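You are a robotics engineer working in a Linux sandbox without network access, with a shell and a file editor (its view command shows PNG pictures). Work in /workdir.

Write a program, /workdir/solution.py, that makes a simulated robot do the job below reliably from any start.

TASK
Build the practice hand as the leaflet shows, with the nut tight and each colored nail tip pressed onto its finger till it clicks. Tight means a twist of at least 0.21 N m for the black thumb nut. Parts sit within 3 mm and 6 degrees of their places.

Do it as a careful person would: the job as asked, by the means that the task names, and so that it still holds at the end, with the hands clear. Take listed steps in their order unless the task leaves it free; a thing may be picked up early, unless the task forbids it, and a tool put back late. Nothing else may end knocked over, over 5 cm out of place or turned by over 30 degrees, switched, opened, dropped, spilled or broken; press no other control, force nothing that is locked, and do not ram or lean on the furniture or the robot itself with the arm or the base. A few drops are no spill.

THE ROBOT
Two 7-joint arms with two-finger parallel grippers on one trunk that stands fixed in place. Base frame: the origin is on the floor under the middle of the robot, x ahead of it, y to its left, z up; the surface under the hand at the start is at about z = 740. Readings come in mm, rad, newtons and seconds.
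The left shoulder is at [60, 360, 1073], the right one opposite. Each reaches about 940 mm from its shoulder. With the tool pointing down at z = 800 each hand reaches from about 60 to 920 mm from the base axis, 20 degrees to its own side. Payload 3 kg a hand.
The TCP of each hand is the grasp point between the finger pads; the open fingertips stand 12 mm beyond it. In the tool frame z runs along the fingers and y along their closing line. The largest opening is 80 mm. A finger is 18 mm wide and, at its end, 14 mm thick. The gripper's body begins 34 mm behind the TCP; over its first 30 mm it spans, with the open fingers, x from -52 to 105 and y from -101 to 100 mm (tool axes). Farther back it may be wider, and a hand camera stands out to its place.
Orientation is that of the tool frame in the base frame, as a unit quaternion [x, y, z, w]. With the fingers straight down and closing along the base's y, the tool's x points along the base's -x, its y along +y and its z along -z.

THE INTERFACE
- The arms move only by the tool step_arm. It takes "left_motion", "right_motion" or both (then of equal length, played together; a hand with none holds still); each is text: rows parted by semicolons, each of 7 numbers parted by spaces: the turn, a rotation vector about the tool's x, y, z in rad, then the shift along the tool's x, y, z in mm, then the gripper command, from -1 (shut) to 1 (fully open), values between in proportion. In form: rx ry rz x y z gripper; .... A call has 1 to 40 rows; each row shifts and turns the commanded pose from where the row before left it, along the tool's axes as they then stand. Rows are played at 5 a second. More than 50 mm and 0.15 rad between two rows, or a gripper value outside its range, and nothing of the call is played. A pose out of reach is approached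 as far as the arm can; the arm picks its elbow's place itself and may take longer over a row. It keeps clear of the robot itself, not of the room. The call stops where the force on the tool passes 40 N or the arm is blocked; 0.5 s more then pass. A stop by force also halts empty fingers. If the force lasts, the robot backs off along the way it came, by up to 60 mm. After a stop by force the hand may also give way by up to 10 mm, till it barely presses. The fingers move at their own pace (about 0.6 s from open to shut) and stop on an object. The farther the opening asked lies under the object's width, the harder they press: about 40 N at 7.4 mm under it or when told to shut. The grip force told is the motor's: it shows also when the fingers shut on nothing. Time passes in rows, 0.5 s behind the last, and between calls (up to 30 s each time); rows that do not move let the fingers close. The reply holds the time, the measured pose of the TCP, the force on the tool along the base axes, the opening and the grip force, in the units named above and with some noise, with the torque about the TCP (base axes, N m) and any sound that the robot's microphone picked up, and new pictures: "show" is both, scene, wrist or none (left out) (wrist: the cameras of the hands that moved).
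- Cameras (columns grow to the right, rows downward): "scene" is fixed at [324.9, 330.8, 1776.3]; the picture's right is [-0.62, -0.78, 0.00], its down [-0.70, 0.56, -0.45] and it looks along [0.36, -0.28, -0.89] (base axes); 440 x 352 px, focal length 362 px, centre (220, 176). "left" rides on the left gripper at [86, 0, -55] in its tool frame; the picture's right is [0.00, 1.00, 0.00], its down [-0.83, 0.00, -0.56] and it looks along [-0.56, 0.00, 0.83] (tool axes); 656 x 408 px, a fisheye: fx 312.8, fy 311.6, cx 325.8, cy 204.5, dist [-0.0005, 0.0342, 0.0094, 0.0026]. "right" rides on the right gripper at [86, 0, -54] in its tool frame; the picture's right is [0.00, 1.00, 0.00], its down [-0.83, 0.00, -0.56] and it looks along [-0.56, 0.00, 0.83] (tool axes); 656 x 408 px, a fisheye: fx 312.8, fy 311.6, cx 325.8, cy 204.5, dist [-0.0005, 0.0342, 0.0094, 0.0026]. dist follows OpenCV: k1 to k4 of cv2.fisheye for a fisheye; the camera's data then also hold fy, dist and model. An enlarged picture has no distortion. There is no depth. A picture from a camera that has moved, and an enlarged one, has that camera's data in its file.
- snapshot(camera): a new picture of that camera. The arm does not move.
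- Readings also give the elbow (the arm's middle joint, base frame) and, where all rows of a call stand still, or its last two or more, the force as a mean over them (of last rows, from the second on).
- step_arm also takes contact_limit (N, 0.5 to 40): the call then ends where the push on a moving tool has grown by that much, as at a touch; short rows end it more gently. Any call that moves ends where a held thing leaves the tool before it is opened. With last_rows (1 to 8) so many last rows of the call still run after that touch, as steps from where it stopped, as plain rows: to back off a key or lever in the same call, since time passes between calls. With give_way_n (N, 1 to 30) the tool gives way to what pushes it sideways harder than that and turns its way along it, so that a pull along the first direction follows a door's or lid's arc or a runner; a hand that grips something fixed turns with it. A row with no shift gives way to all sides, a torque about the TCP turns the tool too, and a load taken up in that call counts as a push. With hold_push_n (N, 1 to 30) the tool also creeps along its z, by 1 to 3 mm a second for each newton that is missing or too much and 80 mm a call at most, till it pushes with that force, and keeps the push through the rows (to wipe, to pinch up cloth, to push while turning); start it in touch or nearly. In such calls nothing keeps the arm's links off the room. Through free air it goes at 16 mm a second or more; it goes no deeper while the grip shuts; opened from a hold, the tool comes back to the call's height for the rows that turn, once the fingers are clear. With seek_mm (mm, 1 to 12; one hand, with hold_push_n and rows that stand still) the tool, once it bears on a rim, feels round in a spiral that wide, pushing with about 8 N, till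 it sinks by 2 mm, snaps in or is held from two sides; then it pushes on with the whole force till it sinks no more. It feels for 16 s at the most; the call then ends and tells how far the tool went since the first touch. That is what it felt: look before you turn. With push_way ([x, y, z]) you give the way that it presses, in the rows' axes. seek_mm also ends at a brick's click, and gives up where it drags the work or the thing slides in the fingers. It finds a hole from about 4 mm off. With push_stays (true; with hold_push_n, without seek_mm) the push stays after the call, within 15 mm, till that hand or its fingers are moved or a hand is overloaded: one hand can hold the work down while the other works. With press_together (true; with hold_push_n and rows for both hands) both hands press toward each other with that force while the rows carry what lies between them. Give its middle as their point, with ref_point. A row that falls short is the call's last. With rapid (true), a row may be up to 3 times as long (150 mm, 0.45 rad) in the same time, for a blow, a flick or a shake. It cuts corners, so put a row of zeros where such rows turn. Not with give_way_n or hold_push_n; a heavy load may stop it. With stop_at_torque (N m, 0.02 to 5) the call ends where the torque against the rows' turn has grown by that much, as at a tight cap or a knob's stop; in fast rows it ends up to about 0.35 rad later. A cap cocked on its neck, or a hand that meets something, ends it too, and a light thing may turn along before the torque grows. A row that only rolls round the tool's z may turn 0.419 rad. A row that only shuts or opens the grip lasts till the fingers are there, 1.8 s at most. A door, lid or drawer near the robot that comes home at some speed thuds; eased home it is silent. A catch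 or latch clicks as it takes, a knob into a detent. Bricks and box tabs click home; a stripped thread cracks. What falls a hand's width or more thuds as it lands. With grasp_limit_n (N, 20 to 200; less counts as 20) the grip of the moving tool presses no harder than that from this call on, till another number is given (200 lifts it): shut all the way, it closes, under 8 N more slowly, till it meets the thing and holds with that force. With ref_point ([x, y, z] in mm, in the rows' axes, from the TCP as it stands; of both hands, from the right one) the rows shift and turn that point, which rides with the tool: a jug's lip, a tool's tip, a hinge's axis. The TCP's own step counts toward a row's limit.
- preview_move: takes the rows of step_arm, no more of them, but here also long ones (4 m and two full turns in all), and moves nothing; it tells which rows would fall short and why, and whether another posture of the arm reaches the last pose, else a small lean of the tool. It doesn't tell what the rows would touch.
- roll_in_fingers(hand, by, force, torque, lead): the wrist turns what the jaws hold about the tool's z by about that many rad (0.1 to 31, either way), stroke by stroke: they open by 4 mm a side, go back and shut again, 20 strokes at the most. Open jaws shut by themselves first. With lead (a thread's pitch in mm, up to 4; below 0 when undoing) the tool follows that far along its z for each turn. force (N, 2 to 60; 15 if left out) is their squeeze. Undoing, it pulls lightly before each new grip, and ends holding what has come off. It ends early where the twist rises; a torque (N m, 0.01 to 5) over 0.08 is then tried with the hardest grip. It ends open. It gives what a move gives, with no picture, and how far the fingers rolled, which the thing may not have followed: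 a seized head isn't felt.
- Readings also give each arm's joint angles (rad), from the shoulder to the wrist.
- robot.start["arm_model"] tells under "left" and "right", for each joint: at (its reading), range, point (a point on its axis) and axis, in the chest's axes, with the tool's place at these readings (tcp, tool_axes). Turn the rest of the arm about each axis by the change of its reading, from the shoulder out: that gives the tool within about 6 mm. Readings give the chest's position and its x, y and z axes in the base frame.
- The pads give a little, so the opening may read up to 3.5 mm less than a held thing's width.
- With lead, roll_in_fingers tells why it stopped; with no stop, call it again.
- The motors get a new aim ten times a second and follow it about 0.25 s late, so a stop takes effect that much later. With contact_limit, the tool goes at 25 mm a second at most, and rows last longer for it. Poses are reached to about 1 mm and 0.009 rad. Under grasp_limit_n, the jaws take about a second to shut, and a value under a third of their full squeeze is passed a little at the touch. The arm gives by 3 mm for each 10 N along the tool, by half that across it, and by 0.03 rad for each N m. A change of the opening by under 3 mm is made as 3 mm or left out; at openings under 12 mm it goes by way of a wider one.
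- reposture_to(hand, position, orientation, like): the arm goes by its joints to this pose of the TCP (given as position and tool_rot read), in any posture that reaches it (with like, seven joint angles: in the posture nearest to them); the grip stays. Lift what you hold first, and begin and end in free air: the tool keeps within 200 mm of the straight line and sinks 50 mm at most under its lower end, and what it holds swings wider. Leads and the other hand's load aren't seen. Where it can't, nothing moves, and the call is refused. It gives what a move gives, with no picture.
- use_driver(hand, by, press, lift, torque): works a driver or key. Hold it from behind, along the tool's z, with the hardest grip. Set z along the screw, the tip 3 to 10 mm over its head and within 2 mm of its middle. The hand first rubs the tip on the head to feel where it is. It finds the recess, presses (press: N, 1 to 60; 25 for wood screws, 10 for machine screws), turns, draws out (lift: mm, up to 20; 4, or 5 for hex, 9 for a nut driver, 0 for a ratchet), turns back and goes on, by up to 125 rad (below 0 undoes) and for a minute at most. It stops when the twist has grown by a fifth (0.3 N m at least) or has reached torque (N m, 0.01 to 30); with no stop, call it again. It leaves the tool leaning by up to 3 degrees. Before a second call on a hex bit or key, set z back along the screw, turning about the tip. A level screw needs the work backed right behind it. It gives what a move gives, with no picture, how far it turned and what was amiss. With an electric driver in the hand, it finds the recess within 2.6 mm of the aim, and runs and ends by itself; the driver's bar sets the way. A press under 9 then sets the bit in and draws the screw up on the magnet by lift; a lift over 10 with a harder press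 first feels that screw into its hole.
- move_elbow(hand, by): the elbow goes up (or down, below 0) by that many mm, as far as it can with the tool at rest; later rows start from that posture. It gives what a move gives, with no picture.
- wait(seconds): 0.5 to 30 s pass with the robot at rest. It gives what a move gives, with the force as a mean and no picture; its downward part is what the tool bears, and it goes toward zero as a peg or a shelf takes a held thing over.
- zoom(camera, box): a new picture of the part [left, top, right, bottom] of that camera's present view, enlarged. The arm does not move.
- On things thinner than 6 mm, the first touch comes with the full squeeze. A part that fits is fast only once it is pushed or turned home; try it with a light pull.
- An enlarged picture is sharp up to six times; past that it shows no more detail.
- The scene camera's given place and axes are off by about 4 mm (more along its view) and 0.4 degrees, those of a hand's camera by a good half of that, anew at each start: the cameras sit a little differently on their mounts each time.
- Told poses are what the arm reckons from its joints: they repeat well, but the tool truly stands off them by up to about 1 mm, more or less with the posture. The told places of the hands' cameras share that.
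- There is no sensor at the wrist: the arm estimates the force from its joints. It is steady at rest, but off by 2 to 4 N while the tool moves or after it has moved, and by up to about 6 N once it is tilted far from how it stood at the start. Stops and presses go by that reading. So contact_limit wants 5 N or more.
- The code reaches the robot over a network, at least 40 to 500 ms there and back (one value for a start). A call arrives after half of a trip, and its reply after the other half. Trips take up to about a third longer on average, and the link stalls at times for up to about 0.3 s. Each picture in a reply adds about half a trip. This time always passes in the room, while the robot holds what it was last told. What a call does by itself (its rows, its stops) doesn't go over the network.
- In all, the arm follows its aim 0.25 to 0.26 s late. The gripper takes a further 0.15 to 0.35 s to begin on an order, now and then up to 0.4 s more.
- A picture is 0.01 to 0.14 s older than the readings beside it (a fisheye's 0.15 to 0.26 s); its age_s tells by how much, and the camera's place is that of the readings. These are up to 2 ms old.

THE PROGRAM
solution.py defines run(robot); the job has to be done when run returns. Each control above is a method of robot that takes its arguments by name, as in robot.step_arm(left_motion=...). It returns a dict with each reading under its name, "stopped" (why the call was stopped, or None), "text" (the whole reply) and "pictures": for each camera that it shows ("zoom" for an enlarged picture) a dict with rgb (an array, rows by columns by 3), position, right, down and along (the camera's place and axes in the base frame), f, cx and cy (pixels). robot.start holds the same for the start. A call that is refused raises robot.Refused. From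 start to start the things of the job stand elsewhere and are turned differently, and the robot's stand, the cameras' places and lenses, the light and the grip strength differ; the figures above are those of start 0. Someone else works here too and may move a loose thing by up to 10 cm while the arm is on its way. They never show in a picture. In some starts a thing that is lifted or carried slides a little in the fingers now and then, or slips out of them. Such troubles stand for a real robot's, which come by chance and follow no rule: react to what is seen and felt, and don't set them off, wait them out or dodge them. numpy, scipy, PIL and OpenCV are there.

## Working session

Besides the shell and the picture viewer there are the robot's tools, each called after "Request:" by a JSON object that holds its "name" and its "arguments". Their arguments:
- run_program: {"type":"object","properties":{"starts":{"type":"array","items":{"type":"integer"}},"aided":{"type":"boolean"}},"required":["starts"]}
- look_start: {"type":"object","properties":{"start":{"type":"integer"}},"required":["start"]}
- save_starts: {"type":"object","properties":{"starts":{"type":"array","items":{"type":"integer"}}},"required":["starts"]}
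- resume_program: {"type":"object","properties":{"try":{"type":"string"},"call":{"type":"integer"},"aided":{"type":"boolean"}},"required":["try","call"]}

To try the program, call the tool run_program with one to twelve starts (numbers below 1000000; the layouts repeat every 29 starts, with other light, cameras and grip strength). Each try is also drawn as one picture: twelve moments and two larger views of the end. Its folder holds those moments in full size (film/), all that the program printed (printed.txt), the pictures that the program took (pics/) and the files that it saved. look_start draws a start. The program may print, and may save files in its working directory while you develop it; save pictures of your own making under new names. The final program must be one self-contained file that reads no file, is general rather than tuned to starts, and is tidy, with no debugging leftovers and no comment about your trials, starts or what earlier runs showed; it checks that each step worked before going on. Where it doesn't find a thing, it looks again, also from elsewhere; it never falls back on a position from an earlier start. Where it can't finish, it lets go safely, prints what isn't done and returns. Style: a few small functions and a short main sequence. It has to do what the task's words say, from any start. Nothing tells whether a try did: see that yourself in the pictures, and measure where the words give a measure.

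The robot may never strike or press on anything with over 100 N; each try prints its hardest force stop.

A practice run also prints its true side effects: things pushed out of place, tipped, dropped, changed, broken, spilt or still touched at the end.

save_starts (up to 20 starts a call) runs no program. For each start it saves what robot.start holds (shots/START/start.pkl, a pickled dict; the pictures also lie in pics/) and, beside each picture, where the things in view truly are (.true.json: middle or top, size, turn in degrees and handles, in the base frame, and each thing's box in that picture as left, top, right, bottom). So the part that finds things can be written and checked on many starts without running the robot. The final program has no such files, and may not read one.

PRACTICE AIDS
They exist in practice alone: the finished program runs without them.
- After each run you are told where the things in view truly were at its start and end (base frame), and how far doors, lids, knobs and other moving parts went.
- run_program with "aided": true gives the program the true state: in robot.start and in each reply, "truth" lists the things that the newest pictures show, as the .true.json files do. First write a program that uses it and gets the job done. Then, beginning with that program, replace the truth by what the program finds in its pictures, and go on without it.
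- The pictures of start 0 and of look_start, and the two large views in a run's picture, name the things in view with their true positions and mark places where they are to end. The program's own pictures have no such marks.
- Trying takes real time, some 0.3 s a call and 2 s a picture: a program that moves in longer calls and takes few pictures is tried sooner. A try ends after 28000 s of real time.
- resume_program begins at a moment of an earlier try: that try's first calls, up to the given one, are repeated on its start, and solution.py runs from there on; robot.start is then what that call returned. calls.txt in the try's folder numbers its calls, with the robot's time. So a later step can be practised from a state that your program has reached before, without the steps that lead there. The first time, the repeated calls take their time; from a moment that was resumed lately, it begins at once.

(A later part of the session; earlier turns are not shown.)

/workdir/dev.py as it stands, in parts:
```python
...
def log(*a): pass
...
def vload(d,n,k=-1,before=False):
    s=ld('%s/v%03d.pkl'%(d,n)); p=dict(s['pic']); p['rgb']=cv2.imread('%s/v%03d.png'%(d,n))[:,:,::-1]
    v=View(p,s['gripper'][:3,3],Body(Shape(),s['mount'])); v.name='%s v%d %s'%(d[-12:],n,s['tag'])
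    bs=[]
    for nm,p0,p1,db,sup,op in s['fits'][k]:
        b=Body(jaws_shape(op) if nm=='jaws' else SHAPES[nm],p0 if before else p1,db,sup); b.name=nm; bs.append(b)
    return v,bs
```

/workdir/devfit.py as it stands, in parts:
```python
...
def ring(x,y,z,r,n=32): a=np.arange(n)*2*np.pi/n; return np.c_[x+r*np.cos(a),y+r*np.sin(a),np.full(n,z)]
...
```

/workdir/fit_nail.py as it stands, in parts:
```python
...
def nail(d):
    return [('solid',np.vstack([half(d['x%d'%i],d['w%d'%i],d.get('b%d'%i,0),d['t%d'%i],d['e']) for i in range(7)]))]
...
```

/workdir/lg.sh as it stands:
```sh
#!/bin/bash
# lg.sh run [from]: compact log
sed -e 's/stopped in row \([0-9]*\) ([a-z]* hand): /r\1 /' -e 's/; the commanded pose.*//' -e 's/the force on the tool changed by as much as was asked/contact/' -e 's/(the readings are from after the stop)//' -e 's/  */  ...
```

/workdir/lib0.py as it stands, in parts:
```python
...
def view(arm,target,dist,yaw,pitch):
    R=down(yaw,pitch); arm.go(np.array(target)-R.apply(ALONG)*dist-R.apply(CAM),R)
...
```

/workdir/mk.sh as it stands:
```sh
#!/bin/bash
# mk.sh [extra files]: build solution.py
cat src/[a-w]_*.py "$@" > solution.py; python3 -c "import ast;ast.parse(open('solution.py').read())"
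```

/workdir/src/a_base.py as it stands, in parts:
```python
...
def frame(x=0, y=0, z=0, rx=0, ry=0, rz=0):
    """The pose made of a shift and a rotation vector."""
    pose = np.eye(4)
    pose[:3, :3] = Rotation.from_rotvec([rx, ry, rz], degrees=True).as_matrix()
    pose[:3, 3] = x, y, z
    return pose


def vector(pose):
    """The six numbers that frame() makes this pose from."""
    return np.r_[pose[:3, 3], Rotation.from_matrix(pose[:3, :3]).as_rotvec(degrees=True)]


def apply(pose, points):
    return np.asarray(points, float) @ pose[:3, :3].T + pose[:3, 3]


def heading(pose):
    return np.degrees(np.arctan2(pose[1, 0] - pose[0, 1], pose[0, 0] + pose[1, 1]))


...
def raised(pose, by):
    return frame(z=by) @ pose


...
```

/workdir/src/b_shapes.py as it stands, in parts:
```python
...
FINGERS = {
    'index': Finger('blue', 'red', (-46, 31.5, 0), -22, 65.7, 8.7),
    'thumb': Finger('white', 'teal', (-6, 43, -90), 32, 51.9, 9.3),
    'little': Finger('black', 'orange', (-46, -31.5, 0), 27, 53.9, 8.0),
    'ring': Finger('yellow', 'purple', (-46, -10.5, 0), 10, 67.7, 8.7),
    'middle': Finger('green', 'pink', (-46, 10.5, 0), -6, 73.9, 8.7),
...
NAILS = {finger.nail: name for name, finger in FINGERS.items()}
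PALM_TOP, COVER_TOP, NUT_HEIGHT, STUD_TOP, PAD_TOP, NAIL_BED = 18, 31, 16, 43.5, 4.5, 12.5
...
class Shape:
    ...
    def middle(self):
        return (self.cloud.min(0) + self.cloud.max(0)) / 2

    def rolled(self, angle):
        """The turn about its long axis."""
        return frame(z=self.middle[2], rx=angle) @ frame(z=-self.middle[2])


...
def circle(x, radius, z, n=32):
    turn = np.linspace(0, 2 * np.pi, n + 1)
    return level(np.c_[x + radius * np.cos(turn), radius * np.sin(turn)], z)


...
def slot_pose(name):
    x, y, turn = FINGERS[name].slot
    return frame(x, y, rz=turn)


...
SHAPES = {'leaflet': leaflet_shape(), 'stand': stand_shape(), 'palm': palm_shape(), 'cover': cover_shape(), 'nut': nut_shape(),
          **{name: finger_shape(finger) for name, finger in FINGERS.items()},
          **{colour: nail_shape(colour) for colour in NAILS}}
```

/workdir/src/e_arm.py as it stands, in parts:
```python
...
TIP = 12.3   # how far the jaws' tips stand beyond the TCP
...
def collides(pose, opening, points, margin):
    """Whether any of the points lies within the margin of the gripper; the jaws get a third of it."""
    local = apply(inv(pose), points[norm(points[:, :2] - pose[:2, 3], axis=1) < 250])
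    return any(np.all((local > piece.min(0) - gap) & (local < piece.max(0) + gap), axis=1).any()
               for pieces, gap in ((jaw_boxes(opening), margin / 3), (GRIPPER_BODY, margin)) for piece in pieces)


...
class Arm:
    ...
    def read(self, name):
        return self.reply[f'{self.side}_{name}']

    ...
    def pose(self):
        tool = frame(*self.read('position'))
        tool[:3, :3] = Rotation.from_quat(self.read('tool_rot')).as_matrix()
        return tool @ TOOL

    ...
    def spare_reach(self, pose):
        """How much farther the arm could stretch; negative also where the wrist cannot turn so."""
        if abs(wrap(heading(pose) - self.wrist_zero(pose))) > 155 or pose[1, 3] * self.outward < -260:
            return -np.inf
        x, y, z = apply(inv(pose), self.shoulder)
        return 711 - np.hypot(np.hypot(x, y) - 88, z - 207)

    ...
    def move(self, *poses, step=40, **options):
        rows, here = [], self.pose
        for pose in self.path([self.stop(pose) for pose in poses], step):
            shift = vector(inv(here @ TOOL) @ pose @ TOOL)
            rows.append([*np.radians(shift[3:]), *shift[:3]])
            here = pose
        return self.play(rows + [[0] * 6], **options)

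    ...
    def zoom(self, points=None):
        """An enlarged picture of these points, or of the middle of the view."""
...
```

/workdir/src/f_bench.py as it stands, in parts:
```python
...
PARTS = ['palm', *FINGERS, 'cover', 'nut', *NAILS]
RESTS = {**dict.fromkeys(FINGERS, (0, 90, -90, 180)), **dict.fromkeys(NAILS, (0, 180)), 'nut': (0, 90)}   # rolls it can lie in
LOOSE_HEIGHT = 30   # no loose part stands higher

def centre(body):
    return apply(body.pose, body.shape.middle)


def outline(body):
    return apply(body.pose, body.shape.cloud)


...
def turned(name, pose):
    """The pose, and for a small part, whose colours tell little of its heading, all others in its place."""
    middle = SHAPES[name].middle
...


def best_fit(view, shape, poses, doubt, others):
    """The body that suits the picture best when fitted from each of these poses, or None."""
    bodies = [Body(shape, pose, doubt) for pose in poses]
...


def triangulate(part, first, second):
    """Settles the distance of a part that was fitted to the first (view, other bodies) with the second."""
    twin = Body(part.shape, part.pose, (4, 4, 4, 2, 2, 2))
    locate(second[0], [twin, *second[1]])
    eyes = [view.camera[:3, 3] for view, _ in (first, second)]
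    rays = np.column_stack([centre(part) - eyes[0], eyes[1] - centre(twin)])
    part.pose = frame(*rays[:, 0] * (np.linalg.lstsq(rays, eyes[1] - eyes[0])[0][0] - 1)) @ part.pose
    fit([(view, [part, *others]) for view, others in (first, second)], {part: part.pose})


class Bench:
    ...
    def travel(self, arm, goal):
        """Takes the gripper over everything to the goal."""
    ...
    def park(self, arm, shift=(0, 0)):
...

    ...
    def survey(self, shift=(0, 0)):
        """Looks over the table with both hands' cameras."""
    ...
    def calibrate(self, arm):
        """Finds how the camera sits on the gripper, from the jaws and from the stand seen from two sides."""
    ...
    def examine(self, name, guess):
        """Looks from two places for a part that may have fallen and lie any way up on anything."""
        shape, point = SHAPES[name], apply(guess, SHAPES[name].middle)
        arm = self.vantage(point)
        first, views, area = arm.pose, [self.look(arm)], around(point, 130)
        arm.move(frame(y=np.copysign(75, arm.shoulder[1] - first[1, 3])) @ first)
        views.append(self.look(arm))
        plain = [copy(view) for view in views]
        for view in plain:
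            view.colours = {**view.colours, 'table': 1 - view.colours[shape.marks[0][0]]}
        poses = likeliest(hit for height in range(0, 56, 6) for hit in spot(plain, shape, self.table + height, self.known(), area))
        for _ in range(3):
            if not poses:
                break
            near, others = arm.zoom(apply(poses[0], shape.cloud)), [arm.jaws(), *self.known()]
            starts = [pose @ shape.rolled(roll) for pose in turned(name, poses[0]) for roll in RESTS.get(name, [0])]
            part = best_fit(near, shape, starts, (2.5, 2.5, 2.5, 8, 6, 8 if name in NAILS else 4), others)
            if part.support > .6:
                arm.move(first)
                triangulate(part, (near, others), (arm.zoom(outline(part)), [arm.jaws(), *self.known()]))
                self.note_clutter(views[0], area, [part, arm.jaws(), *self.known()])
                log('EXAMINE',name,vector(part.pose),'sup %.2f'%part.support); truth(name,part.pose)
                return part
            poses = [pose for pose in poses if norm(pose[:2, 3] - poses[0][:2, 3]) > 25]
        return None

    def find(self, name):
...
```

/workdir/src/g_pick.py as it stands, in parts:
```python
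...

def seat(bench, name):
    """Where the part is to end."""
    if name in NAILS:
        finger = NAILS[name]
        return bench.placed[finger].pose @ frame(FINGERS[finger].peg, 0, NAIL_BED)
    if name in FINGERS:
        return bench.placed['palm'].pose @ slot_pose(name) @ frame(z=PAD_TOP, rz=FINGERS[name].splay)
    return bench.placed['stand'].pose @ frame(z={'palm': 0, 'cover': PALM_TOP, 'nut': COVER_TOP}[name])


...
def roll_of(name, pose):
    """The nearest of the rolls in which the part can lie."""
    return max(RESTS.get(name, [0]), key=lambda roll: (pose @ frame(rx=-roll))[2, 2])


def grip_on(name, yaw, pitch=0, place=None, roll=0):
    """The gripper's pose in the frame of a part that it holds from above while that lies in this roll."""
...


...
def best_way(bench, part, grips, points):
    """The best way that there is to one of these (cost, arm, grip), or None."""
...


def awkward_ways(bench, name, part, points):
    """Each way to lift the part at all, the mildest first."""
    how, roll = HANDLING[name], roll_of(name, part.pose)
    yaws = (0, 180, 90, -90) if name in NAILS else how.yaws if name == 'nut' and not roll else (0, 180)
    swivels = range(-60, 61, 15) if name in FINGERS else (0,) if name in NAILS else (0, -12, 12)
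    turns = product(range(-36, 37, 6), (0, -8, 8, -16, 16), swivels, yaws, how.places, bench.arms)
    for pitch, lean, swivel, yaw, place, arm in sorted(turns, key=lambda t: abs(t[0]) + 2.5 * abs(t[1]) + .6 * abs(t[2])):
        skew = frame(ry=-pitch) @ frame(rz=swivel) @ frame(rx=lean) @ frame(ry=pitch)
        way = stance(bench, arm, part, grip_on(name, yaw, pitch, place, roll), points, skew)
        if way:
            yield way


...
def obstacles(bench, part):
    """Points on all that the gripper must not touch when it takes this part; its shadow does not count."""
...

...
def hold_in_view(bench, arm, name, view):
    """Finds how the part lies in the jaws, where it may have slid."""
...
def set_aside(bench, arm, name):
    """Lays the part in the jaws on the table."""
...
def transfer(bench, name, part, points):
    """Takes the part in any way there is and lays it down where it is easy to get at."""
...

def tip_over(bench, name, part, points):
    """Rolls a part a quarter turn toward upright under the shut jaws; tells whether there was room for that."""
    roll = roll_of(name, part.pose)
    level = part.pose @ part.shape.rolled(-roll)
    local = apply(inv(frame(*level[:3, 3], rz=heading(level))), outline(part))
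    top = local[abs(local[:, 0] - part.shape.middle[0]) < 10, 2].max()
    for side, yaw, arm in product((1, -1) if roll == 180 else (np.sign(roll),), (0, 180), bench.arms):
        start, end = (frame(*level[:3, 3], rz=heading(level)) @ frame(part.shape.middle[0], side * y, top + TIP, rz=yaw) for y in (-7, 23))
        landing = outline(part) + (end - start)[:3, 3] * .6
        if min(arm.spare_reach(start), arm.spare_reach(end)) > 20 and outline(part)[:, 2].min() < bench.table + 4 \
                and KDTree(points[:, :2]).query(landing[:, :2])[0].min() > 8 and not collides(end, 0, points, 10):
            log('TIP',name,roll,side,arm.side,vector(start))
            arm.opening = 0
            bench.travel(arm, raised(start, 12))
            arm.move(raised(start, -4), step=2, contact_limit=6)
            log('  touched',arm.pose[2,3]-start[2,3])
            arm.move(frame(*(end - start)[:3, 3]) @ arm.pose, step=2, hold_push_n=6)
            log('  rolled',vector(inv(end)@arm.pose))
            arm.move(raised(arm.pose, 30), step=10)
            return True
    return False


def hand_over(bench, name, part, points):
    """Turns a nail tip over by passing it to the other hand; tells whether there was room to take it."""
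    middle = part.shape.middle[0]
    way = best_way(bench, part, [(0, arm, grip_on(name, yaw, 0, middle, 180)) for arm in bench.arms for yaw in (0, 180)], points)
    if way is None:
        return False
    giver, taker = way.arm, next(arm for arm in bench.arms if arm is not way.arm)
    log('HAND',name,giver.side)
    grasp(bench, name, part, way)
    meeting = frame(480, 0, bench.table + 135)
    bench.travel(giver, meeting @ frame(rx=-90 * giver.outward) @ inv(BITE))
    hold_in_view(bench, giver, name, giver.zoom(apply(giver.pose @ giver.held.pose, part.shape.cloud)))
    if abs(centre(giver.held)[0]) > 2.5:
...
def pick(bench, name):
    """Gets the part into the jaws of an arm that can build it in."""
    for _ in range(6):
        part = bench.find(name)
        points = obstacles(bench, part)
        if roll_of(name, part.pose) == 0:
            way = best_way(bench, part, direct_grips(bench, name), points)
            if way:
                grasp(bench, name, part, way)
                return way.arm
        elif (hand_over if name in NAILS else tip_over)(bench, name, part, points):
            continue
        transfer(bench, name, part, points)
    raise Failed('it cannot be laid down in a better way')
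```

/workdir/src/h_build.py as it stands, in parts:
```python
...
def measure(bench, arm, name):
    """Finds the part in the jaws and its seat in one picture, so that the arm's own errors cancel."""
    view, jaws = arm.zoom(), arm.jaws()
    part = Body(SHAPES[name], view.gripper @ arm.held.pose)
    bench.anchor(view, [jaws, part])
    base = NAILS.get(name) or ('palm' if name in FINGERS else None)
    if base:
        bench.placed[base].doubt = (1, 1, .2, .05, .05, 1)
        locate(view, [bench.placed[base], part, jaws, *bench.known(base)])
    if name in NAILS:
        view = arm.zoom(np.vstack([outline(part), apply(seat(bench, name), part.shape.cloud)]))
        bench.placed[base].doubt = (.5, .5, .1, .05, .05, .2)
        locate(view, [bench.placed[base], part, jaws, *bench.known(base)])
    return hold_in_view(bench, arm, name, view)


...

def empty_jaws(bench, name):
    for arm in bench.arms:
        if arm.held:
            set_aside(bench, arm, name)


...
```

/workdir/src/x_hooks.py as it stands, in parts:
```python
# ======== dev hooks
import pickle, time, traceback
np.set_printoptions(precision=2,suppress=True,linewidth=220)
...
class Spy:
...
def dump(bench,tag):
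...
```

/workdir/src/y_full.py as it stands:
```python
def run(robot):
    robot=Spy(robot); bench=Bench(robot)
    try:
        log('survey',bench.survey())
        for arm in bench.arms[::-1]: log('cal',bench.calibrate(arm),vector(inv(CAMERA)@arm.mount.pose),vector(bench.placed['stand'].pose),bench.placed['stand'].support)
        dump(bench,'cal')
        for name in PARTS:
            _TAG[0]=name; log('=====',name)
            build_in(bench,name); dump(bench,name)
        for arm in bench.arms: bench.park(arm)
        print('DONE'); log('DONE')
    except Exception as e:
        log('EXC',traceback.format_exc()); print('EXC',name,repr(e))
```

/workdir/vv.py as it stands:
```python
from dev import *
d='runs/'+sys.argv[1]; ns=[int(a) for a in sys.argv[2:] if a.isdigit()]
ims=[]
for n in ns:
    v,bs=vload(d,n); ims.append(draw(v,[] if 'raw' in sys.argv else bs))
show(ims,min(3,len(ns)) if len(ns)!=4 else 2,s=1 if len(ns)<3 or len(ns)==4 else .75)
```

View /workdir/v/m.png

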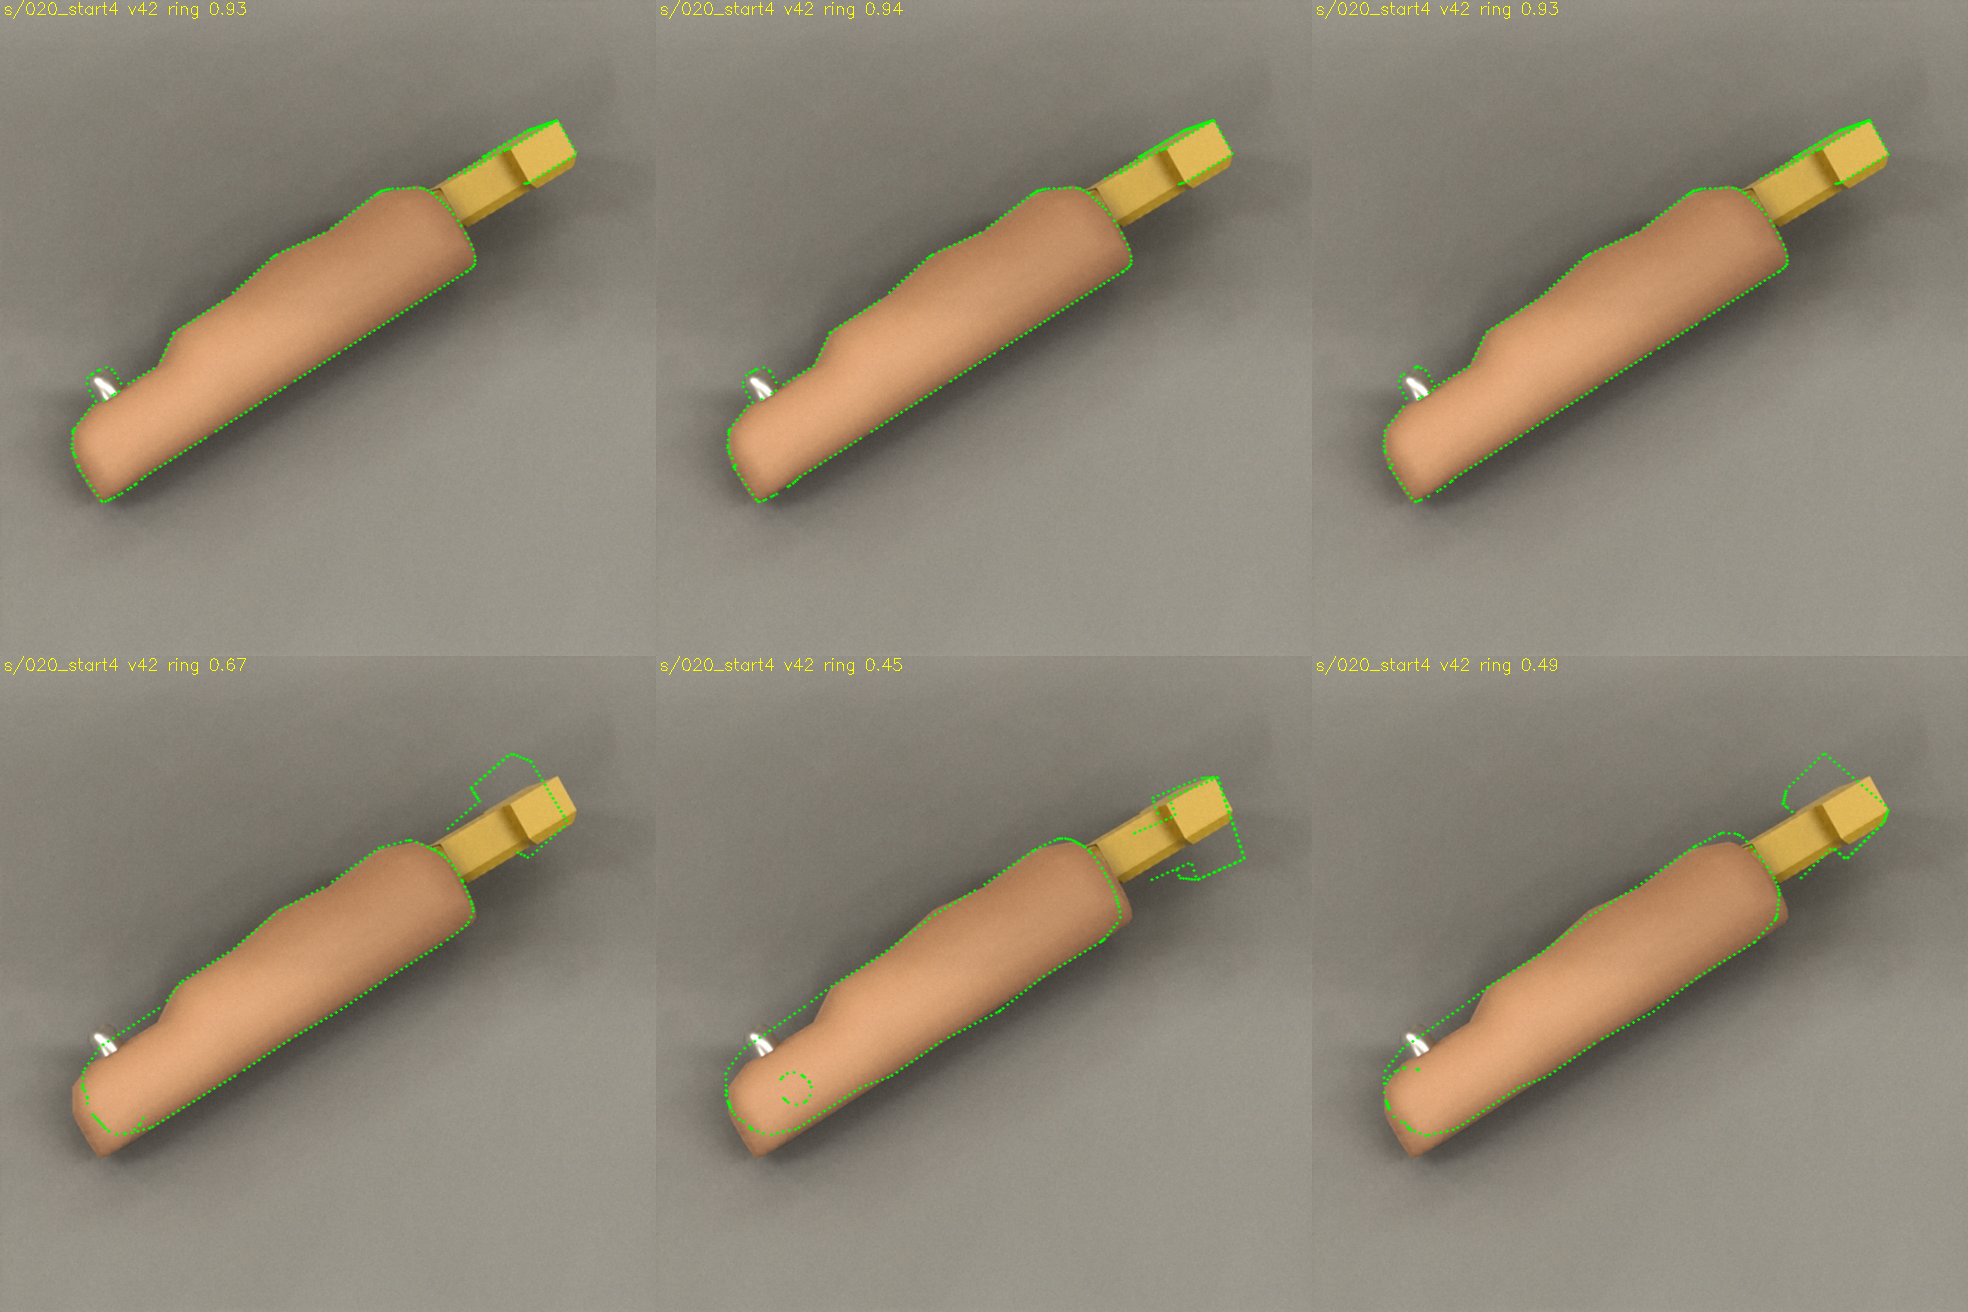

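```bash
cd /workdir; python3 - <<'E'
import re
def sub(f,a,b):
    s=open(f).read(); assert s.count(a)==1,(f,a,s.count(a)); open(f,'w').write(s.replace(a,b))
f='src/f_bench.py'
sub(f,"""RESTS = {**dict.fromkeys(FINGERS, (0, 90, -90, 180)), **dict.fromkeys(NAILS, (0, 180)), 'nut': (0, 90)}   # rolls it can lie in
""","""ROLLS = {**dict.fromkeys(FINGERS, range(0, 360, 45)), **dict.fromkeys(NAILS, (0, 180)), 'nut': (0, 90)}   # to try on a fallen part
""")
sub(f,'''def triangulate(''','''def socket_shows(view, nail):
    """Whether the picture has a dark hole where this nail tip's socket is."""
    pixels = (view.pixels(apply(nail.pose, circle(0, radius, 0))).astype(np.float32) for radius in (1.2, 4))
    hole, face = (cv2.remap(view.rgb, ring[None], None, cv2.INTER_LINEAR).mean() for ring in pixels)
    log('  socket %.2f'%(hole/face))
    return hole < .75 * face


def fit_any_way_up(view, name, pose, others):
    shape, doubt = SHAPES[name], (2.5, 2.5, 2.5, 10, 6, 8 if name in NAILS else 4)
    fits = [best_fit(view, shape, [start @ shape.rolled(roll) for start in turned(name, pose)], doubt, others)
            for roll in ROLLS.get(name, [0])]
    fits = [best_fit(view, shape, [part.pose], (1, 1, 2.5, 8, 3, 2), others) for part in fits]
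    if name in NAILS:
        return fits[1] if socket_shows(view, fits[1]) else fits[0]
    return max(fits, key=lambda part: part.support)


def triangulate(''')
sub(f,'''            starts = [pose @ shape.rolled(roll) for pose in turned(name, poses[0]) for roll in RESTS.get(name, [0])]
            part = best_fit(near, shape, starts, (2.5, 2.5, 2.5, 8, 6, 8 if name in NAILS else 4), others)
''','''            part = fit_any_way_up(near, name, poses[0], others)
''')
f='src/g_pick.py'
sub(f,'''    """The nearest of the rolls in which the part can lie."""
    return max(RESTS.get(name, [0]), key=lambda roll: (pose @ frame(rx=-roll))[2, 2])
''','''    """How far a part is rolled over on its long axis; a slant does not count."""
    roll = np.degrees(np.arctan2(pose[2, 1], pose[2, 2]))
    if name in NAILS:
        return 180 * (abs(roll) > 90)
    return roll if abs(roll) > 20 and name in ROLLS else 0
''')
sub(f,"turns = product(range(-36, 37, 6),","turns = product(range(-36, 37, 3),")
s=open(f).read(); a=s.index('def tip_over'); b=s.index('def hand_over')
s=s[:a]+'''def roll_over(bench, name, part, points, angle):
    """Rolls a part on the table under the shut jaws; tells whether there was room for that."""
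    level = frame(*centre(part)[:2], rz=heading(part.pose @ frame(rx=-roll_of(name, part.pose))))
    x, _, z = apply(inv(level), outline(part)).T
    top, run = z[abs(x) < 10].max(), -np.radians(np.clip(angle, -110, 110)) * part.shape.middle[2]
    landing = outline(part) + run * level[:3, 1]
    if z.min() > bench.table + 4 or KDTree(points[:, :2]).query(landing[:, :2])[0].min() < 8:
        return False
    for yaw, arm in product((0, 180), bench.arms):
        start, end = (level @ frame(0, share * run, top + TIP, rz=yaw) for share in (-.5, 1.5))
        if all(arm.spare_reach(pose) > 20 and not collides(pose, 0, points, 10) for pose in (start, end)):
            log('ROLL',name,angle,arm.side,vector(start),'top',top-bench.table)
            arm.opening = 0
            bench.travel(arm, raised(start, 12))
            arm.move(raised(start, -4), step=2, contact_limit=6)
            log('  touched',arm.pose[2,3]-start[2,3])
            arm.move(frame(*(end - start)[:3, 3]) @ arm.pose, step=2, hold_push_n=6)
            log('  rolled',vector(inv(end)@arm.pose),arm.read('force'))
            arm.move(raised(arm.pose, 30), step=10)
            return True
    return False


'''+s[b:]
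open(f,'w').write(s)
sub(f,'''    middle = part.shape.middle[0]
    way = best_way(bench, part, [(0, arm, grip_on(name, yaw, 0, middle, 180)) for arm in bench.arms for yaw in (0, 180)], points)
''','''    grips = [grip_on(name, yaw, 0, part.shape.middle[0], roll_of(name, part.pose)) for yaw in (0, 180)]
    way = best_way(bench, part, list(product([0], bench.arms, grips)), points)
''')
sub(f,'''        points = obstacles(bench, part)
        if roll_of(name, part.pose) == 0:''','''        points, roll = obstacles(bench, part), roll_of(name, part.pose)
        if not roll:''')
sub(f,'''        elif (hand_over if name in NAILS else tip_over)(bench, name, part, points):
''','''        elif hand_over(bench, name, part, points) if name in NAILS else roll_over(bench, name, part, points, -roll):
''')
sub('src/h_build.py','''def empty_jaws(''','''def clear_gap(bench):
    """Fetches out what lies close behind the stand, while there is nothing on that to hinder the gripper."""
    for name in set(PARTS) - set(NAILS):
        for guess in bench.guesses[name][:1]:
            x, y, _ = apply(inv(bench.placed['stand'].pose) @ guess, SHAPES[name].middle)
            if x > 62 and abs(y) < 120:
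                part = bench.find(name)
                transfer(bench, name, part, obstacles(bench, part))


def empty_jaws(''')
E
cat > src/y_exp.py <<'E'
def run(robot):
    robot=Spy(robot); bench=Bench(robot); L,R=bench.arms
    bench.survey()
    for arm in bench.arms[::-1]: bench.calibrate(arm)
    dump(bench,'cal')
    def guarded(tag,f,name):
        log('=====',tag,name); _TAG[0]=name
        try: f(name)
        except Exception as e:
            log('EXC',traceback.format_exc())
            for a in bench.arms:
                if a.held:
                    try: set_aside(bench,a,name)
                    except Exception: log('EXC2',traceback.format_exc())
    def rolls(angles):
        def f(name):
            part=bench.find(name); transfer(bench,name,part,obstacles(bench,part)); bench.upset.add(name)
            for angle in angles:
                part=bench.find(name); log('>> roll',roll_of(name,part.pose),'next',angle)
                for k in range(4):
                    if roll_over(bench,name,part,obstacles(bench,part),angle if angle else -roll_of(name,part.pose)): break
                    transfer(bench,name,part,obstacles(bench,part)); part=bench.find(name)
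            arm=pick(bench,name); arm.move(raised(arm.pose,30)); hold_in_view(bench,arm,name,arm.zoom()); set_aside(bench,arm,name)
        return f
    def flip(name):
        part=bench.find(name); log('>> flip',hand_over(bench,name,part,obstacles(bench,part))); bench.upset.add(name)
        arm=pick(bench,name); arm.move(raised(arm.pose,30)); hold_in_view(bench,arm,name,arm.zoom()); set_aside(bench,arm,name)
    y=bench.placed['stand'].pose[1,3]
    if y>100:
        guarded('flip',flip,'red'); guarded('flip',flip,'purple')
    elif y>50:
        guarded('roll',rolls((70,0,-70,0)),'thumb'); guarded('roll',rolls((90,90,)),'little')
    else:
        guarded('roll',rolls((60,0,-60,0)),'middle'); guarded('roll',rolls((-90,-90)),'index')
    for arm in bench.arms: bench.park(arm)
E
./mk.sh src/x_hooks.py src/y_exp.py; cat > t10.py <<'E'
from dev import *
import dev
dev.log=print
for nm,d,n in (('ring','runs/020_start4',42),('purple','runs/020_start9',103),('orange','runs/020_start9',94)):
    v,bs=vload(d,n); p=bs[0].pose
    t=time.time(); f=fit_any_way_up(v,nm,p@frame(1,1,-3),bs[1:]); print(nm,'%.2f'%f.support,centre(f),roll_of(nm,f.pose),'%.1fs'%(time.time()-t))
E
python3 t10.py
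```

```text
ring 0.93 [ 686.72 -250.62  750.87] -57.85399571367125 2.5s
  socket 0.38
purple 0.99 [ 444.34 -119.28  744.88] 180 4.2s
  socket 1.01
orange 1.00 [464.46  -8.79 744.08] 0 4.6s
```

Request:
{"name": "run_program", "arguments": {"starts": [0,3,10], "aided": true}}

```text
start 0: the program ran to its end; ended at 113 s after 49 calls; force stops 0; side effects: whand nail ring is still touched; picture: runs/022_start0/film.png
truly, at the start (base frame, mm): practice hand palm middle [651.0, 340.0, 749.0], turned -58.0 degrees; practice hand cover middle [454.0, 380.0, 746.0], turned 32.0 degrees; practice thumb middle [714.0, -290.0, 749.0], turned -86.0 degrees; practice index finger middle [836.0, -197.0, 749.0], turned 58.0 degrees; practice middle finger middle [476.0, 71.0, 749.0], turned 111.0 degrees; practice ring finger middle [648.0, -68.0, 749.0], turned 35.0 degrees; practice little finger middle [518.0, -66.0, 749.0], turned -120.0 degrees; black thumb nut middle [627.0, 461.0, 748.0], turned -142.0 degrees; teal nail tip middle [768.0, 325.0, 762.0], turned -90.0 degrees; red nail tip middle [768.0, 460.0, 762.0], turned -90.0 degrees; pink nail tip middle [768.0, 370.0, 762.0], turned -90.0 degrees; purple nail tip middle [768.0, 280.0, 762.0], turned -90.0 degrees; orange nail tip middle [768.0, 415.0, 762.0], turned -90.0 degrees; leaflet middle [961.0, 100.0, 873.0], turned -75.0 degrees
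truly, at the end (base frame, mm): practice hand palm middle [651.0, 340.0, 749.0], turned -58.0 degrees; practice hand cover middle [454.0, 380.0, 746.0], turned 32.0 degrees; practice thumb middle [714.0, -290.0, 749.0], turned -86.0 degrees; practice index finger middle [836.0, -197.0, 749.0], turned 58.0 degrees; practice middle finger middle [476.0, 71.0, 749.0], turned 111.0 degrees; practice ring finger middle [648.0, -68.0, 749.0], turned 35.0 degrees; practice little finger middle [518.0, -66.0, 749.0], turned -120.0 degrees; black thumb nut middle [627.0, 461.0, 748.0], turned -142.0 degrees; teal nail tip middle [768.0, 325.0, 762.0], turned -90.0 degrees; red nail tip middle [643.0, -181.0, 744.0], turned 168.0 degrees; pink nail tip middle [768.0, 370.0, 762.0], turned -90.0 degrees; purple nail tip middle [461.0, 420.0, 1080.0], turned -90.0 degrees; orange nail tip middle [768.0, 415.0, 762.0], turned -90.0 degrees

start 3: the program ran to its end; ended at 47 s after 22 calls; force stops 0; side effects: none; picture: runs/022_start3/film.png
truly, at the start (base frame, mm): practice hand palm middle [434.0, 287.0, 749.0], turned -8.0 degrees; practice hand cover middle [417.0, 431.0, 746.0], turned 174.0 degrees; practice thumb middle [561.0, -388.0, 749.0], turned 10.0 degrees; practice index finger middle [714.0, -257.0, 749.0], turned 102.0 degrees; practice middle finger middle [469.0, -241.0, 749.0], turned 21.0 degrees; practice ring finger middle [681.0, -133.0, 749.0], turned -8.0 degrees; practice little finger middle [572.0, -232.0, 749.0], turned -7.0 degrees; black thumb nut middle [849.0, 386.0, 748.0], turned 91.0 degrees; teal nail tip middle [675.0, 337.0, 762.0], turned -84.0 degrees; red nail tip middle [662.0, 471.0, 762.0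], turned -84.0 degrees; pink nail tip middle [671.0, 381.0, 762.0], turned -84.0 degrees; purple nail tip middle [680.0, 292.0, 762.0], turned -84.0 degrees; orange nail tip middle [666.0, 426.0, 762.0], turned -84.0 degrees; nail tip holder middle [673.0, 382.0, 751.0], turned -84.0 degrees
truly, at the end (base frame, mm): practice hand palm middle [434.0, 287.0, 749.0], turned -8.0 degrees; practice hand cover middle [417.0, 431.0, 746.0], turned 174.0 degrees; practice thumb middle [561.0, -388.0, 749.0], turned 10.0 degrees; practice index finger middle [714.0, -257.0, 749.0], turned 102.0 degrees; practice middle finger middle [469.0, -241.0, 749.0], turned 21.0 degrees; practice ring finger middle [681.0, -133.0, 749.0], turned -8.0 degrees; practice little finger middle [572.0, -232.0, 749.0], turned -7.0 degrees; black thumb nut middle [849.0, 386.0, 748.0], turned 91.0 degrees; teal nail tip middle [675.0, 337.0, 762.0], turned -84.0 degrees; red nail tip middle [662.0, 471.0, 762.0], turned -84.0 degrees; pink nail tip middle [671.0, 381.0, 762.0], turned -84.0 degrees; purple nail tip middle [680.0, 292.0, 762.0], turned -84.0 degrees; orange nail tip middle [666.0, 426.0, 762.0], turned -84.0 degrees; nail tip holder middle [673.0, 382.0, 751.0], turned -84.0 degrees

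start 10: the program ran to its end; ended at 49 s after 21 calls; force stops 0; side effects: none; picture: runs/022_start10/film.png
truly, at the start (base frame, mm): practice hand palm middle [498.0, 152.0, 749.0], turned -96.0 degrees; practice hand cover middle [632.0, 358.0, 746.0], turned 167.0 degrees; practice thumb middle [661.0, -223.0, 749.0], turned 146.0 degrees; practice index finger middle [446.0, -338.0, 749.0], turned -103.0 degrees; practice middle finger middle [587.0, -279.0, 749.0], turned -21.0 degrees; practice ring finger middle [535.0, -172.0, 749.0], turned -107.0 degrees; practice little finger middle [773.0, -237.0, 749.0], turned -98.0 degrees; black thumb nut middle [679.0, 141.0, 748.0], turned 73.0 degrees; teal nail tip middle [802.0, 104.0, 762.0], turned -90.0 degrees; red nail tip middle [801.0, 239.0, 762.0], turned -90.0 degrees; pink nail tip middle [801.0, 149.0, 762.0], turned -90.0 degrees; purple nail tip middle [802.0, 59.0, 762.0], turned -90.0 degrees; orange nail tip middle [801.0, 194.0, 762.0], turned -90.0 degrees; nail tip holder middle [803.0, 149.0, 751.0], turned -90.0 degrees; leaflet middle [948.0, -50.0, 873.0], turned -88.0 degrees
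truly, at the end (base frame, mm): practice hand palm middle [498.0, 152.0, 749.0], turned -96.0 degrees; practice hand cover middle [632.0, 358.0, 746.0], turned 167.0 degrees; practice thumb middle [661.0, -223.0, 749.0], turned 146.0 degrees; practice index finger middle [446.0, -338.0, 749.0], turned -103.0 degrees; practice middle finger middle [587.0, -279.0, 749.0], turned -21.0 degrees; practice ring finger middle [535.0, -172.0, 749.0], turned -107.0 degrees; practice little finger middle [773.0, -237.0, 749.0], turned -98.0 degrees; black thumb nut middle [679.0, 141.0, 748.0], turned 73.0 degrees; teal nail tip middle [802.0, 104.0, 762.0], turned -90.0 degrees; red nail tip middle [801.0, 239.0, 762.0], turned -90.0 degrees; pink nail tip middle [801.0, 149.0, 762.0], turned -90.0 degrees; purple nail tip middle [802.0, 59.0, 762.0], turned -90.0 degrees; orange nail tip middle [801.0, 194.0, 762.0], turned -90.0 degrees
```

```bash
cd /workdir; ./lg.sh 022_start0 7 | grep -v "^\[[0-9]*\] *best"; echo; ./lg.sh 022_start3 7 | tail -20
```

```text
[6] fit v3 jaws moved [ 1.3 3.13 -5.07 0. 0. -0. ] at [651.91 124.02 873.53 -0.02 0.01 -0.08] sup 0.98
[6] fit v3 stand moved [-0.52 -1.76 4.13 0. 0. 0.11] at [691.12 109.85 762.08 0.01 -0. -0.11] sup 0.98
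[8] fit v4 jaws moved [ 0.14 -0.03 -0.09 -0. 0. 0. ] at [651.85 119.83 882.31 -0.14 0.05 120.08] sup 0.91
[8] fit v4 stand moved [-0.15 -0.55 -0.21 -0. 0. 0.04] at [690.98 109.3 761.88 0.01 -0. -0.06] sup 0.98
[11] fit v5 jaws moved [-1.87 0.23 1.49 0. 0. -0. ] at [649.33 119.93 883.7 -0.01 0.03 -0.01] sup 0.98
[11] fit v5 stand moved [ 0.73 0.39 0.58 -0. -0.01 0.04] at [691.87 109.91 762.59 0.01 -0.01 -0.12] sup 0.98
[13] fit v6 jaws moved [ 0.05 0.04 -0.06 0. 0. -0. ] at [ 651.41 120.43 882.64 0.3 0.06 -119.92] sup 0.93
[13] fit v6 stand moved [-1.43 0.03 -0.29 -0. 0. 0.04] at [690.44 109.94 762.3 0.01 -0.01 -0.09] sup 0.98
[13] STATE cal
[13] ===== flip red
[16] HAND red left
[18] fit v8 red moved [ 0.6 0.35 0.19 0. -0. -0.01] at [774. 460.55 758.06 0. -0. 0.62] sup 1.00
[20] left cl9 t 44.6 [767.3, 460.5, 772.6] F [0.1, -0.4, -0.1] w 29.1 STOP None {}
[21] joint [-0.25 -0.08 0.51 0. 0. -0.05] sup 0.95
[21] TRUTH red mine-true [-0.73 0.41 0.39] yaw 0.6 tilt 0 true [768.0, 460.0, 762.0] -90.0 [758.0, 765.0]
[26] measure red slid [-0.45 0.03 0.37 0.15 0.57 0.05] sup 1.00
[26] TRUTH red mine-true [-0.93 0.86 -0.58] yaw 13.8 tilt 88 true [483.0, -6.0, 875.0] -104.0 [866.0, 883.0]
[26] meet [482.6 4.7 874.5 -89.84 -0.13 0.25] [482.12 -12.14 874.41 69.62 -69.23 69.32] [-0.625, 0.93, 0.993, 2.285, 1.527, 0.824, -1.374]
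[27] near [ 0.05 0.8 19.55 0.16 -0.01 0.02] [0.208, 0.531, 0.086, 2.328, 1.826, 1.459, -2.876] 83.9, -305.1, 1303.9]
right joints allow a turn about the tool's z of: [4.887, -0.698]
chest position: [0.0, -0.0, 1073.1]
chest axes: [[1.0, 0.0001, 0.0], [-0.0001, 1.0, 0.0001], [0.0, -0.0001, 1.0]]
[28] right cl7 t 65.3 [482.3, -12.4, 875.1] F [3.3, 2.0, -2.7] w 45.1 STOP None {}
[28] there [ 0.7 -0.18 0.26 0.16 0.1 0.02]
[30] shut 25.8 [5.4, 2.0, -2.8] [-0.8, 1.4, 2.7]
[33] EXC Traceback (most recent call last):
 File "solution.py", line 1367, in guarded
 try: f(name)
 ~^^^^^^
 File "solution.py", line 1385, in flip
 part=bench.find(name); log('>> flip',hand_over(bench,name,part,obstacles(bench,part))); bench.upset.add(name)
 ~~~~~~~~~^^^^^^^^^^^^^^^^^^^^^^^^^^^^^^^^^^^^^^^
 File "solution.py", line 1150, in hand_over
 set_aside(bench, taker, name)
 ~~~~~~~~~^^^^^^^^^^^^^^^^^^^^
 File "solution.py", line 1080, in set_aside
 place = good_place(bench, name, arm, inv(arm.held.pose), bare_places(bench, name, part.pose, roll, points), points)
 File "solution.py", line 1066, in good_place
 grips = sorted(direct_grips(bench, name), key=lambda choice: choice[0])
 File "solution.py", line 971, in direct_grips
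 end = seated_gripper(bench, arm, name, inv(grip))
 File "solution.py", line 920, in seated_gripper
 pose = seat(bench, name) @ inv(held)
 ~~~~^^^^^^^^^^^^^
 File "solution.py", line 912, in seat
 return bench.placed[finger].pose @ frame(FINGERS[finger].peg, 0, NAIL_BED)
 ~~~~~~~~~~~~^^^^^^^^
KeyError: 'index'

[33] EXC2 Traceback (most recent call last):
 File "solution.py", line 1367, in guarded
 try: f(name)
 ~^^^^^^
 File "solution.py", line 1385, in flip
 part=bench.find(name); log('>> flip',hand_over(bench,name,part,obstacles(bench,part))); bench.upset.add(name)
 ~~~~~~~~~^^^^^^^^^^^^^^^^^^^^^^^^^^^^^^^^^^^^^^^
 File "solution.py", line 1150, in hand_over
 set_aside(bench, taker, name)
 ~~~~~~~~~^^^^^^^^^^^^^^^^^^^^
 File "solution.py", line 1080, in set_aside
 place = good_place(bench, name, arm, inv(arm.held.pose), bare_places(bench, name, part.pose, roll, points), points)
 File "solution.py", line 1066, in good_place
 grips = sorted(direct_grips(bench, name), key=lambda choice: choice[0])
 File "solution.py", line 971, in direct_grips
 end = seated_gripper(bench, arm, name, inv(grip))
 File "solution.py", line 920, in seated_gripper
 pose = seat(bench, name) @ inv(held)
 ~~~~^^^^^^^^^^^^^
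 File "solution.py", line 912, in seat
 return bench.placed[finger].pose @ frame(FINGERS[finger].peg, 0, NAIL_BED)
 ~~~~~~~~~~~~^^^^^^^^
KeyError: 'index'

During handling of the above exception, another exception occurred:

Traceback (most recent call last):
 File "solution.py", line 1372, in guarded
 try: set_aside(bench,a,name)
 ~~~~~~~~~^^^^^^^^^^^^^^
 File "solution.py", line 1080, in set_aside
 place = good_place(bench, name, arm, inv(arm.held.pose), bare_places(bench, name, part.pose, roll, points), points)
 File "solution.py", line 1066, in good_place
 grips = sorted(direct_grips(bench, name), key=lambda choice: choice[0])
 File "solution.py", line 971, in direct_grips
 end = seated_gripper(bench, arm, name, inv(grip))
 File "solution.py", line 920, in seated_gripper
 pose = seat(bench, name) @ inv(held)
 ~~~~^^^^^^^^^^^^^
 File "solution.py", line 912, in seat
 return bench.placed[finger].pose @ frame(FINGERS[finger].peg, 0, NAIL_BED)
 ~~~~~~~~~~~~^^^^^^^^
KeyError: 'index'

[33] ===== flip purple
[37] HAND purple left
[39] fit v14 purple moved [-0.52 -0.43 0.14 0. -0. -0.74] at [774.06 280.49 757.92 0. 0. 0.51] sup 1.00
[41] left cl9 t 86.4 [767.4, 281.0, 773.2] F [-0.4, 0.7, 0.5] w 29.7 STOP None {}
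[42] joint [-0.32 0.08 0.62 -0. 0. -0.24] sup 0.95
[42] TRUTH purple mine-true [-0.74 0.54 0.37] yaw 0.3 tilt 0 true [768.0, 280.0, 762.0] -90.0 [758.0, 765.0]
[46] measure purple slid [-0.26 -0.02 0.22 0.23 0.13 0.31] sup 1.00
[46] TRUTH purple mine-true [-0.95 0.59 -0.33] yaw 4.0 tilt 88 true [480.0, -4.0, 876.0] -94.0 [868.0, 884.0]
[46] meet [479.4 7.2 875.6 -90.32 -0.13 -0.13] [479.05 -10.41 875.7 68.97 -69.16 69.55] [-0.888, 1.395, 1.236, 2.332, 1.103, 0.393, -1.232]
[47] right {} t 104.1 [477.7, -28.8, 877.1] F [2.5, 3.1, -5.7] w 44.8 STOP None {'heard': 'thud, thud'}
[47] EXC Traceback (most recent call last):
 File "solution.py", line 1367, in guarded
 try: f(name)
 ~^^^^^^
 File "solution.py", line 1385, in flip
 part=bench.find(name); log('>> flip',hand_over(bench,name,part,obstacles(bench,part))); bench.upset.add(name)
 ~~~~~~~~~^^^^^^^^^^^^^^^^^^^^^^^^^^^^^^^^^^^^^^^
 File "solution.py", line 1138, in hand_over
 taker.move(raised(there @ frame(z=60), 60), there @ frame(z=60), there @ frame(z=20))
 ~~~~~~~~~~^^^^^^^^^^^^^^^^^^^^^^^^^^^^^^^^^^^^^^^^^^^^^^^^^^^^^^^^^^^^^^^^^^^^^^^^^^^
 File "solution.py", line 592, in move
 return self.play(rows + [[0] * 6], **options)
 ~~~~~~~~~^^^^^^^^^^^^^^^^^^^^^^^^^^^^^
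 File "solution.py", line 583, in play
 raise Lost('it slipped out of the jaws', pose)
<run_path>.Lost: ('it slipped out of the jaws', array([[ 1. , 0. , 0.01, 483.45],
 [ -0.01, 0. , 1. , -25.32],
 [ 0. , -1. , 0. , 876.4 ],
 [ 0. , 0. , 0. , 1. ]]))

[47] EXC2 Traceback (most recent call last):
 File "solution.py", line 1367, in guarded
 try: f(name)
 ~^^^^^^
 File "solution.py", line 1385, in flip
 part=bench.find(name); log('>> flip',hand_over(bench,name,part,obstacles(bench,part))); bench.upset.add(name)
 ~~~~~~~~~^^^^^^^^^^^^^^^^^^^^^^^^^^^^^^^^^^^^^^^
 File "solution.py", line 1138, in hand_over
 taker.move(raised(there @ frame(z=60), 60), there @ frame(z=60), there @ frame(z=20))
 ~~~~~~~~~~^^^^^^^^^^^^^^^^^^^^^^^^^^^^^^^^^^^^^^^^^^^^^^^^^^^^^^^^^^^^^^^^^^^^^^^^^^^
 File "solution.py", line 592, in move
 return self.play(rows + [[0] * 6], **options)
 ~~~~~~~~~^^^^^^^^^^^^^^^^^^^^^^^^^^^^^
 File "solution.py", line 583, in play
 raise Lost('it slipped out of the jaws', pose)
<run_path>.Lost: ('it slipped out of the jaws', array([[ 1. , 0. , 0.01, 483.45],
 [ -0.01, 0. , 1. , -25.32],
 [ 0. , -1. , 0. , 876.4 ],
 [ 0. , 0. , 0. , 1. ]]))

During handling of the above exception, another exception occurred:

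Traceback (most recent call last):
 File "solution.py", line 1372, in guarded
 try: set_aside(bench,a,name)
 ~~~~~~~~~^^^^^^^^^^^^^^
 File "solution.py", line 1080, in set_aside
 place = good_place(bench, name, arm, inv(arm.held.pose), bare_places(bench, name, part.pose, roll, points), points)
 File "solution.py", line 1066, in good_place
 grips = sorted(direct_grips(bench, name), key=lambda choice: choice[0])
 File "solution.py", line 971, in direct_grips
 end = seated_gripper(bench, arm, name, inv(grip))
 File "solution.py", line 920, in seated_gripper
 pose = seat(bench, name) @ inv(held)
 ~~~~^^^^^^^^^^^^^
 File "solution.py", line 912, in seat
 return bench.placed[finger].pose @ frame(FINGERS[finger].peg, 0, NAIL_BED)
 ~~~~~~~~~~~~^^^^^^^^
KeyError: 'ring'


 File "solution.py", line 1367, in guarded
 try: f(name)
 ~^^^^^^
 File "solution.py", line 1376, in f
 part=bench.find(name); transfer(bench,name,part,obstacles(bench,part)); bench.upset.add(name)
 ~~~~~~~~^^^^^^^^^^^^^^^^^^^^^^^^^^^^^^^^^^^^^^^
 File "solution.py", line 1090, in transfer
 place = good_place(bench, name, way.arm, way.grip, places, points)
 File "solution.py", line 1066, in good_place
 grips = sorted(direct_grips(bench, name), key=lambda choice: choice[0])
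 File "solution.py", line 971, in direct_grips
 end = seated_gripper(bench, arm, name, inv(grip))
 File "solution.py", line 920, in seated_gripper
 pose = seat(bench, name) @ inv(held)
 ~~~~^^^^^^^^^^^^^
 File "solution.py", line 914, in seat
 return bench.placed['palm'].pose @ slot_pose(name) @ frame(z=PAD_TOP, rz=FINGERS[name].splay)
 ~~~~~~~~~~~~^^^^^^^^
KeyError: 'palm'
```

```bash
cd /workdir; python3 - <<'E'
def sub(f,a,b):
    s=open(f).read(); assert s.count(a)==1,(f,a,s.count(a)); open(f,'w').write(s.replace(a,b))
f='src/g_pick.py'
sub(f,'''def seat(bench, name):
    """Where the part is to end."""
    if name in NAILS:
        finger = NAILS[name]
        return bench.placed[finger].pose @ frame(FINGERS[finger].peg, 0, NAIL_BED)
    if name in FINGERS:
        return bench.placed['palm'].pose @ slot_pose(name) @ frame(z=PAD_TOP, rz=FINGERS[name].splay)
    return bench.placed['stand'].pose @ frame(z={'palm': 0, 'cover': PALM_TOP, 'nut': COVER_TOP}[name])
''','''def base_of(name):
    return NAILS.get(name, 'palm' if name in FINGERS else 'stand')


def seat(bench, name):
    """Where the part is to end."""
    base = base_of(name)
    pose = bench.placed[base].pose if base in bench.placed else seat(bench, base)
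    if name in NAILS:
        return pose @ frame(FINGERS[base].peg, 0, NAIL_BED)
    if name in FINGERS:
        return pose @ slot_pose(name) @ frame(z=PAD_TOP, rz=FINGERS[name].splay)
    return pose @ frame(z={'palm': 0, 'cover': PALM_TOP, 'nut': COVER_TOP}[name])
''')
f='src/h_build.py'
sub(f,'''    base = NAILS.get(name) or ('palm' if name in FINGERS else None)
    if base:
''','''    base = base_of(name)
    if base != 'stand':
''')
s=open('src/x_hooks.py').read()
s+='''def tb():
    e=sys.exc_info(); return repr(e[1])[:120]+' @ '+' > '.join('%s:%d'%(f.name,f.lineno) for f in traceback.extract_tb(e[2]))
'''
open('src/x_hooks.py','w').write(s.replace('import pickle, time,','import sys, pickle, time,'))
for f in('src/y_exp.py','src/y_full.py'):
    s=open(f).read(); open(f,'w').write(s.replace('traceback.format_exc()','tb()'))
E
./mk.sh src/x_hooks.py src/y_exp.py; python3 vv.py 022_start0 10 11 12 raw
```

```text
(no output)
```

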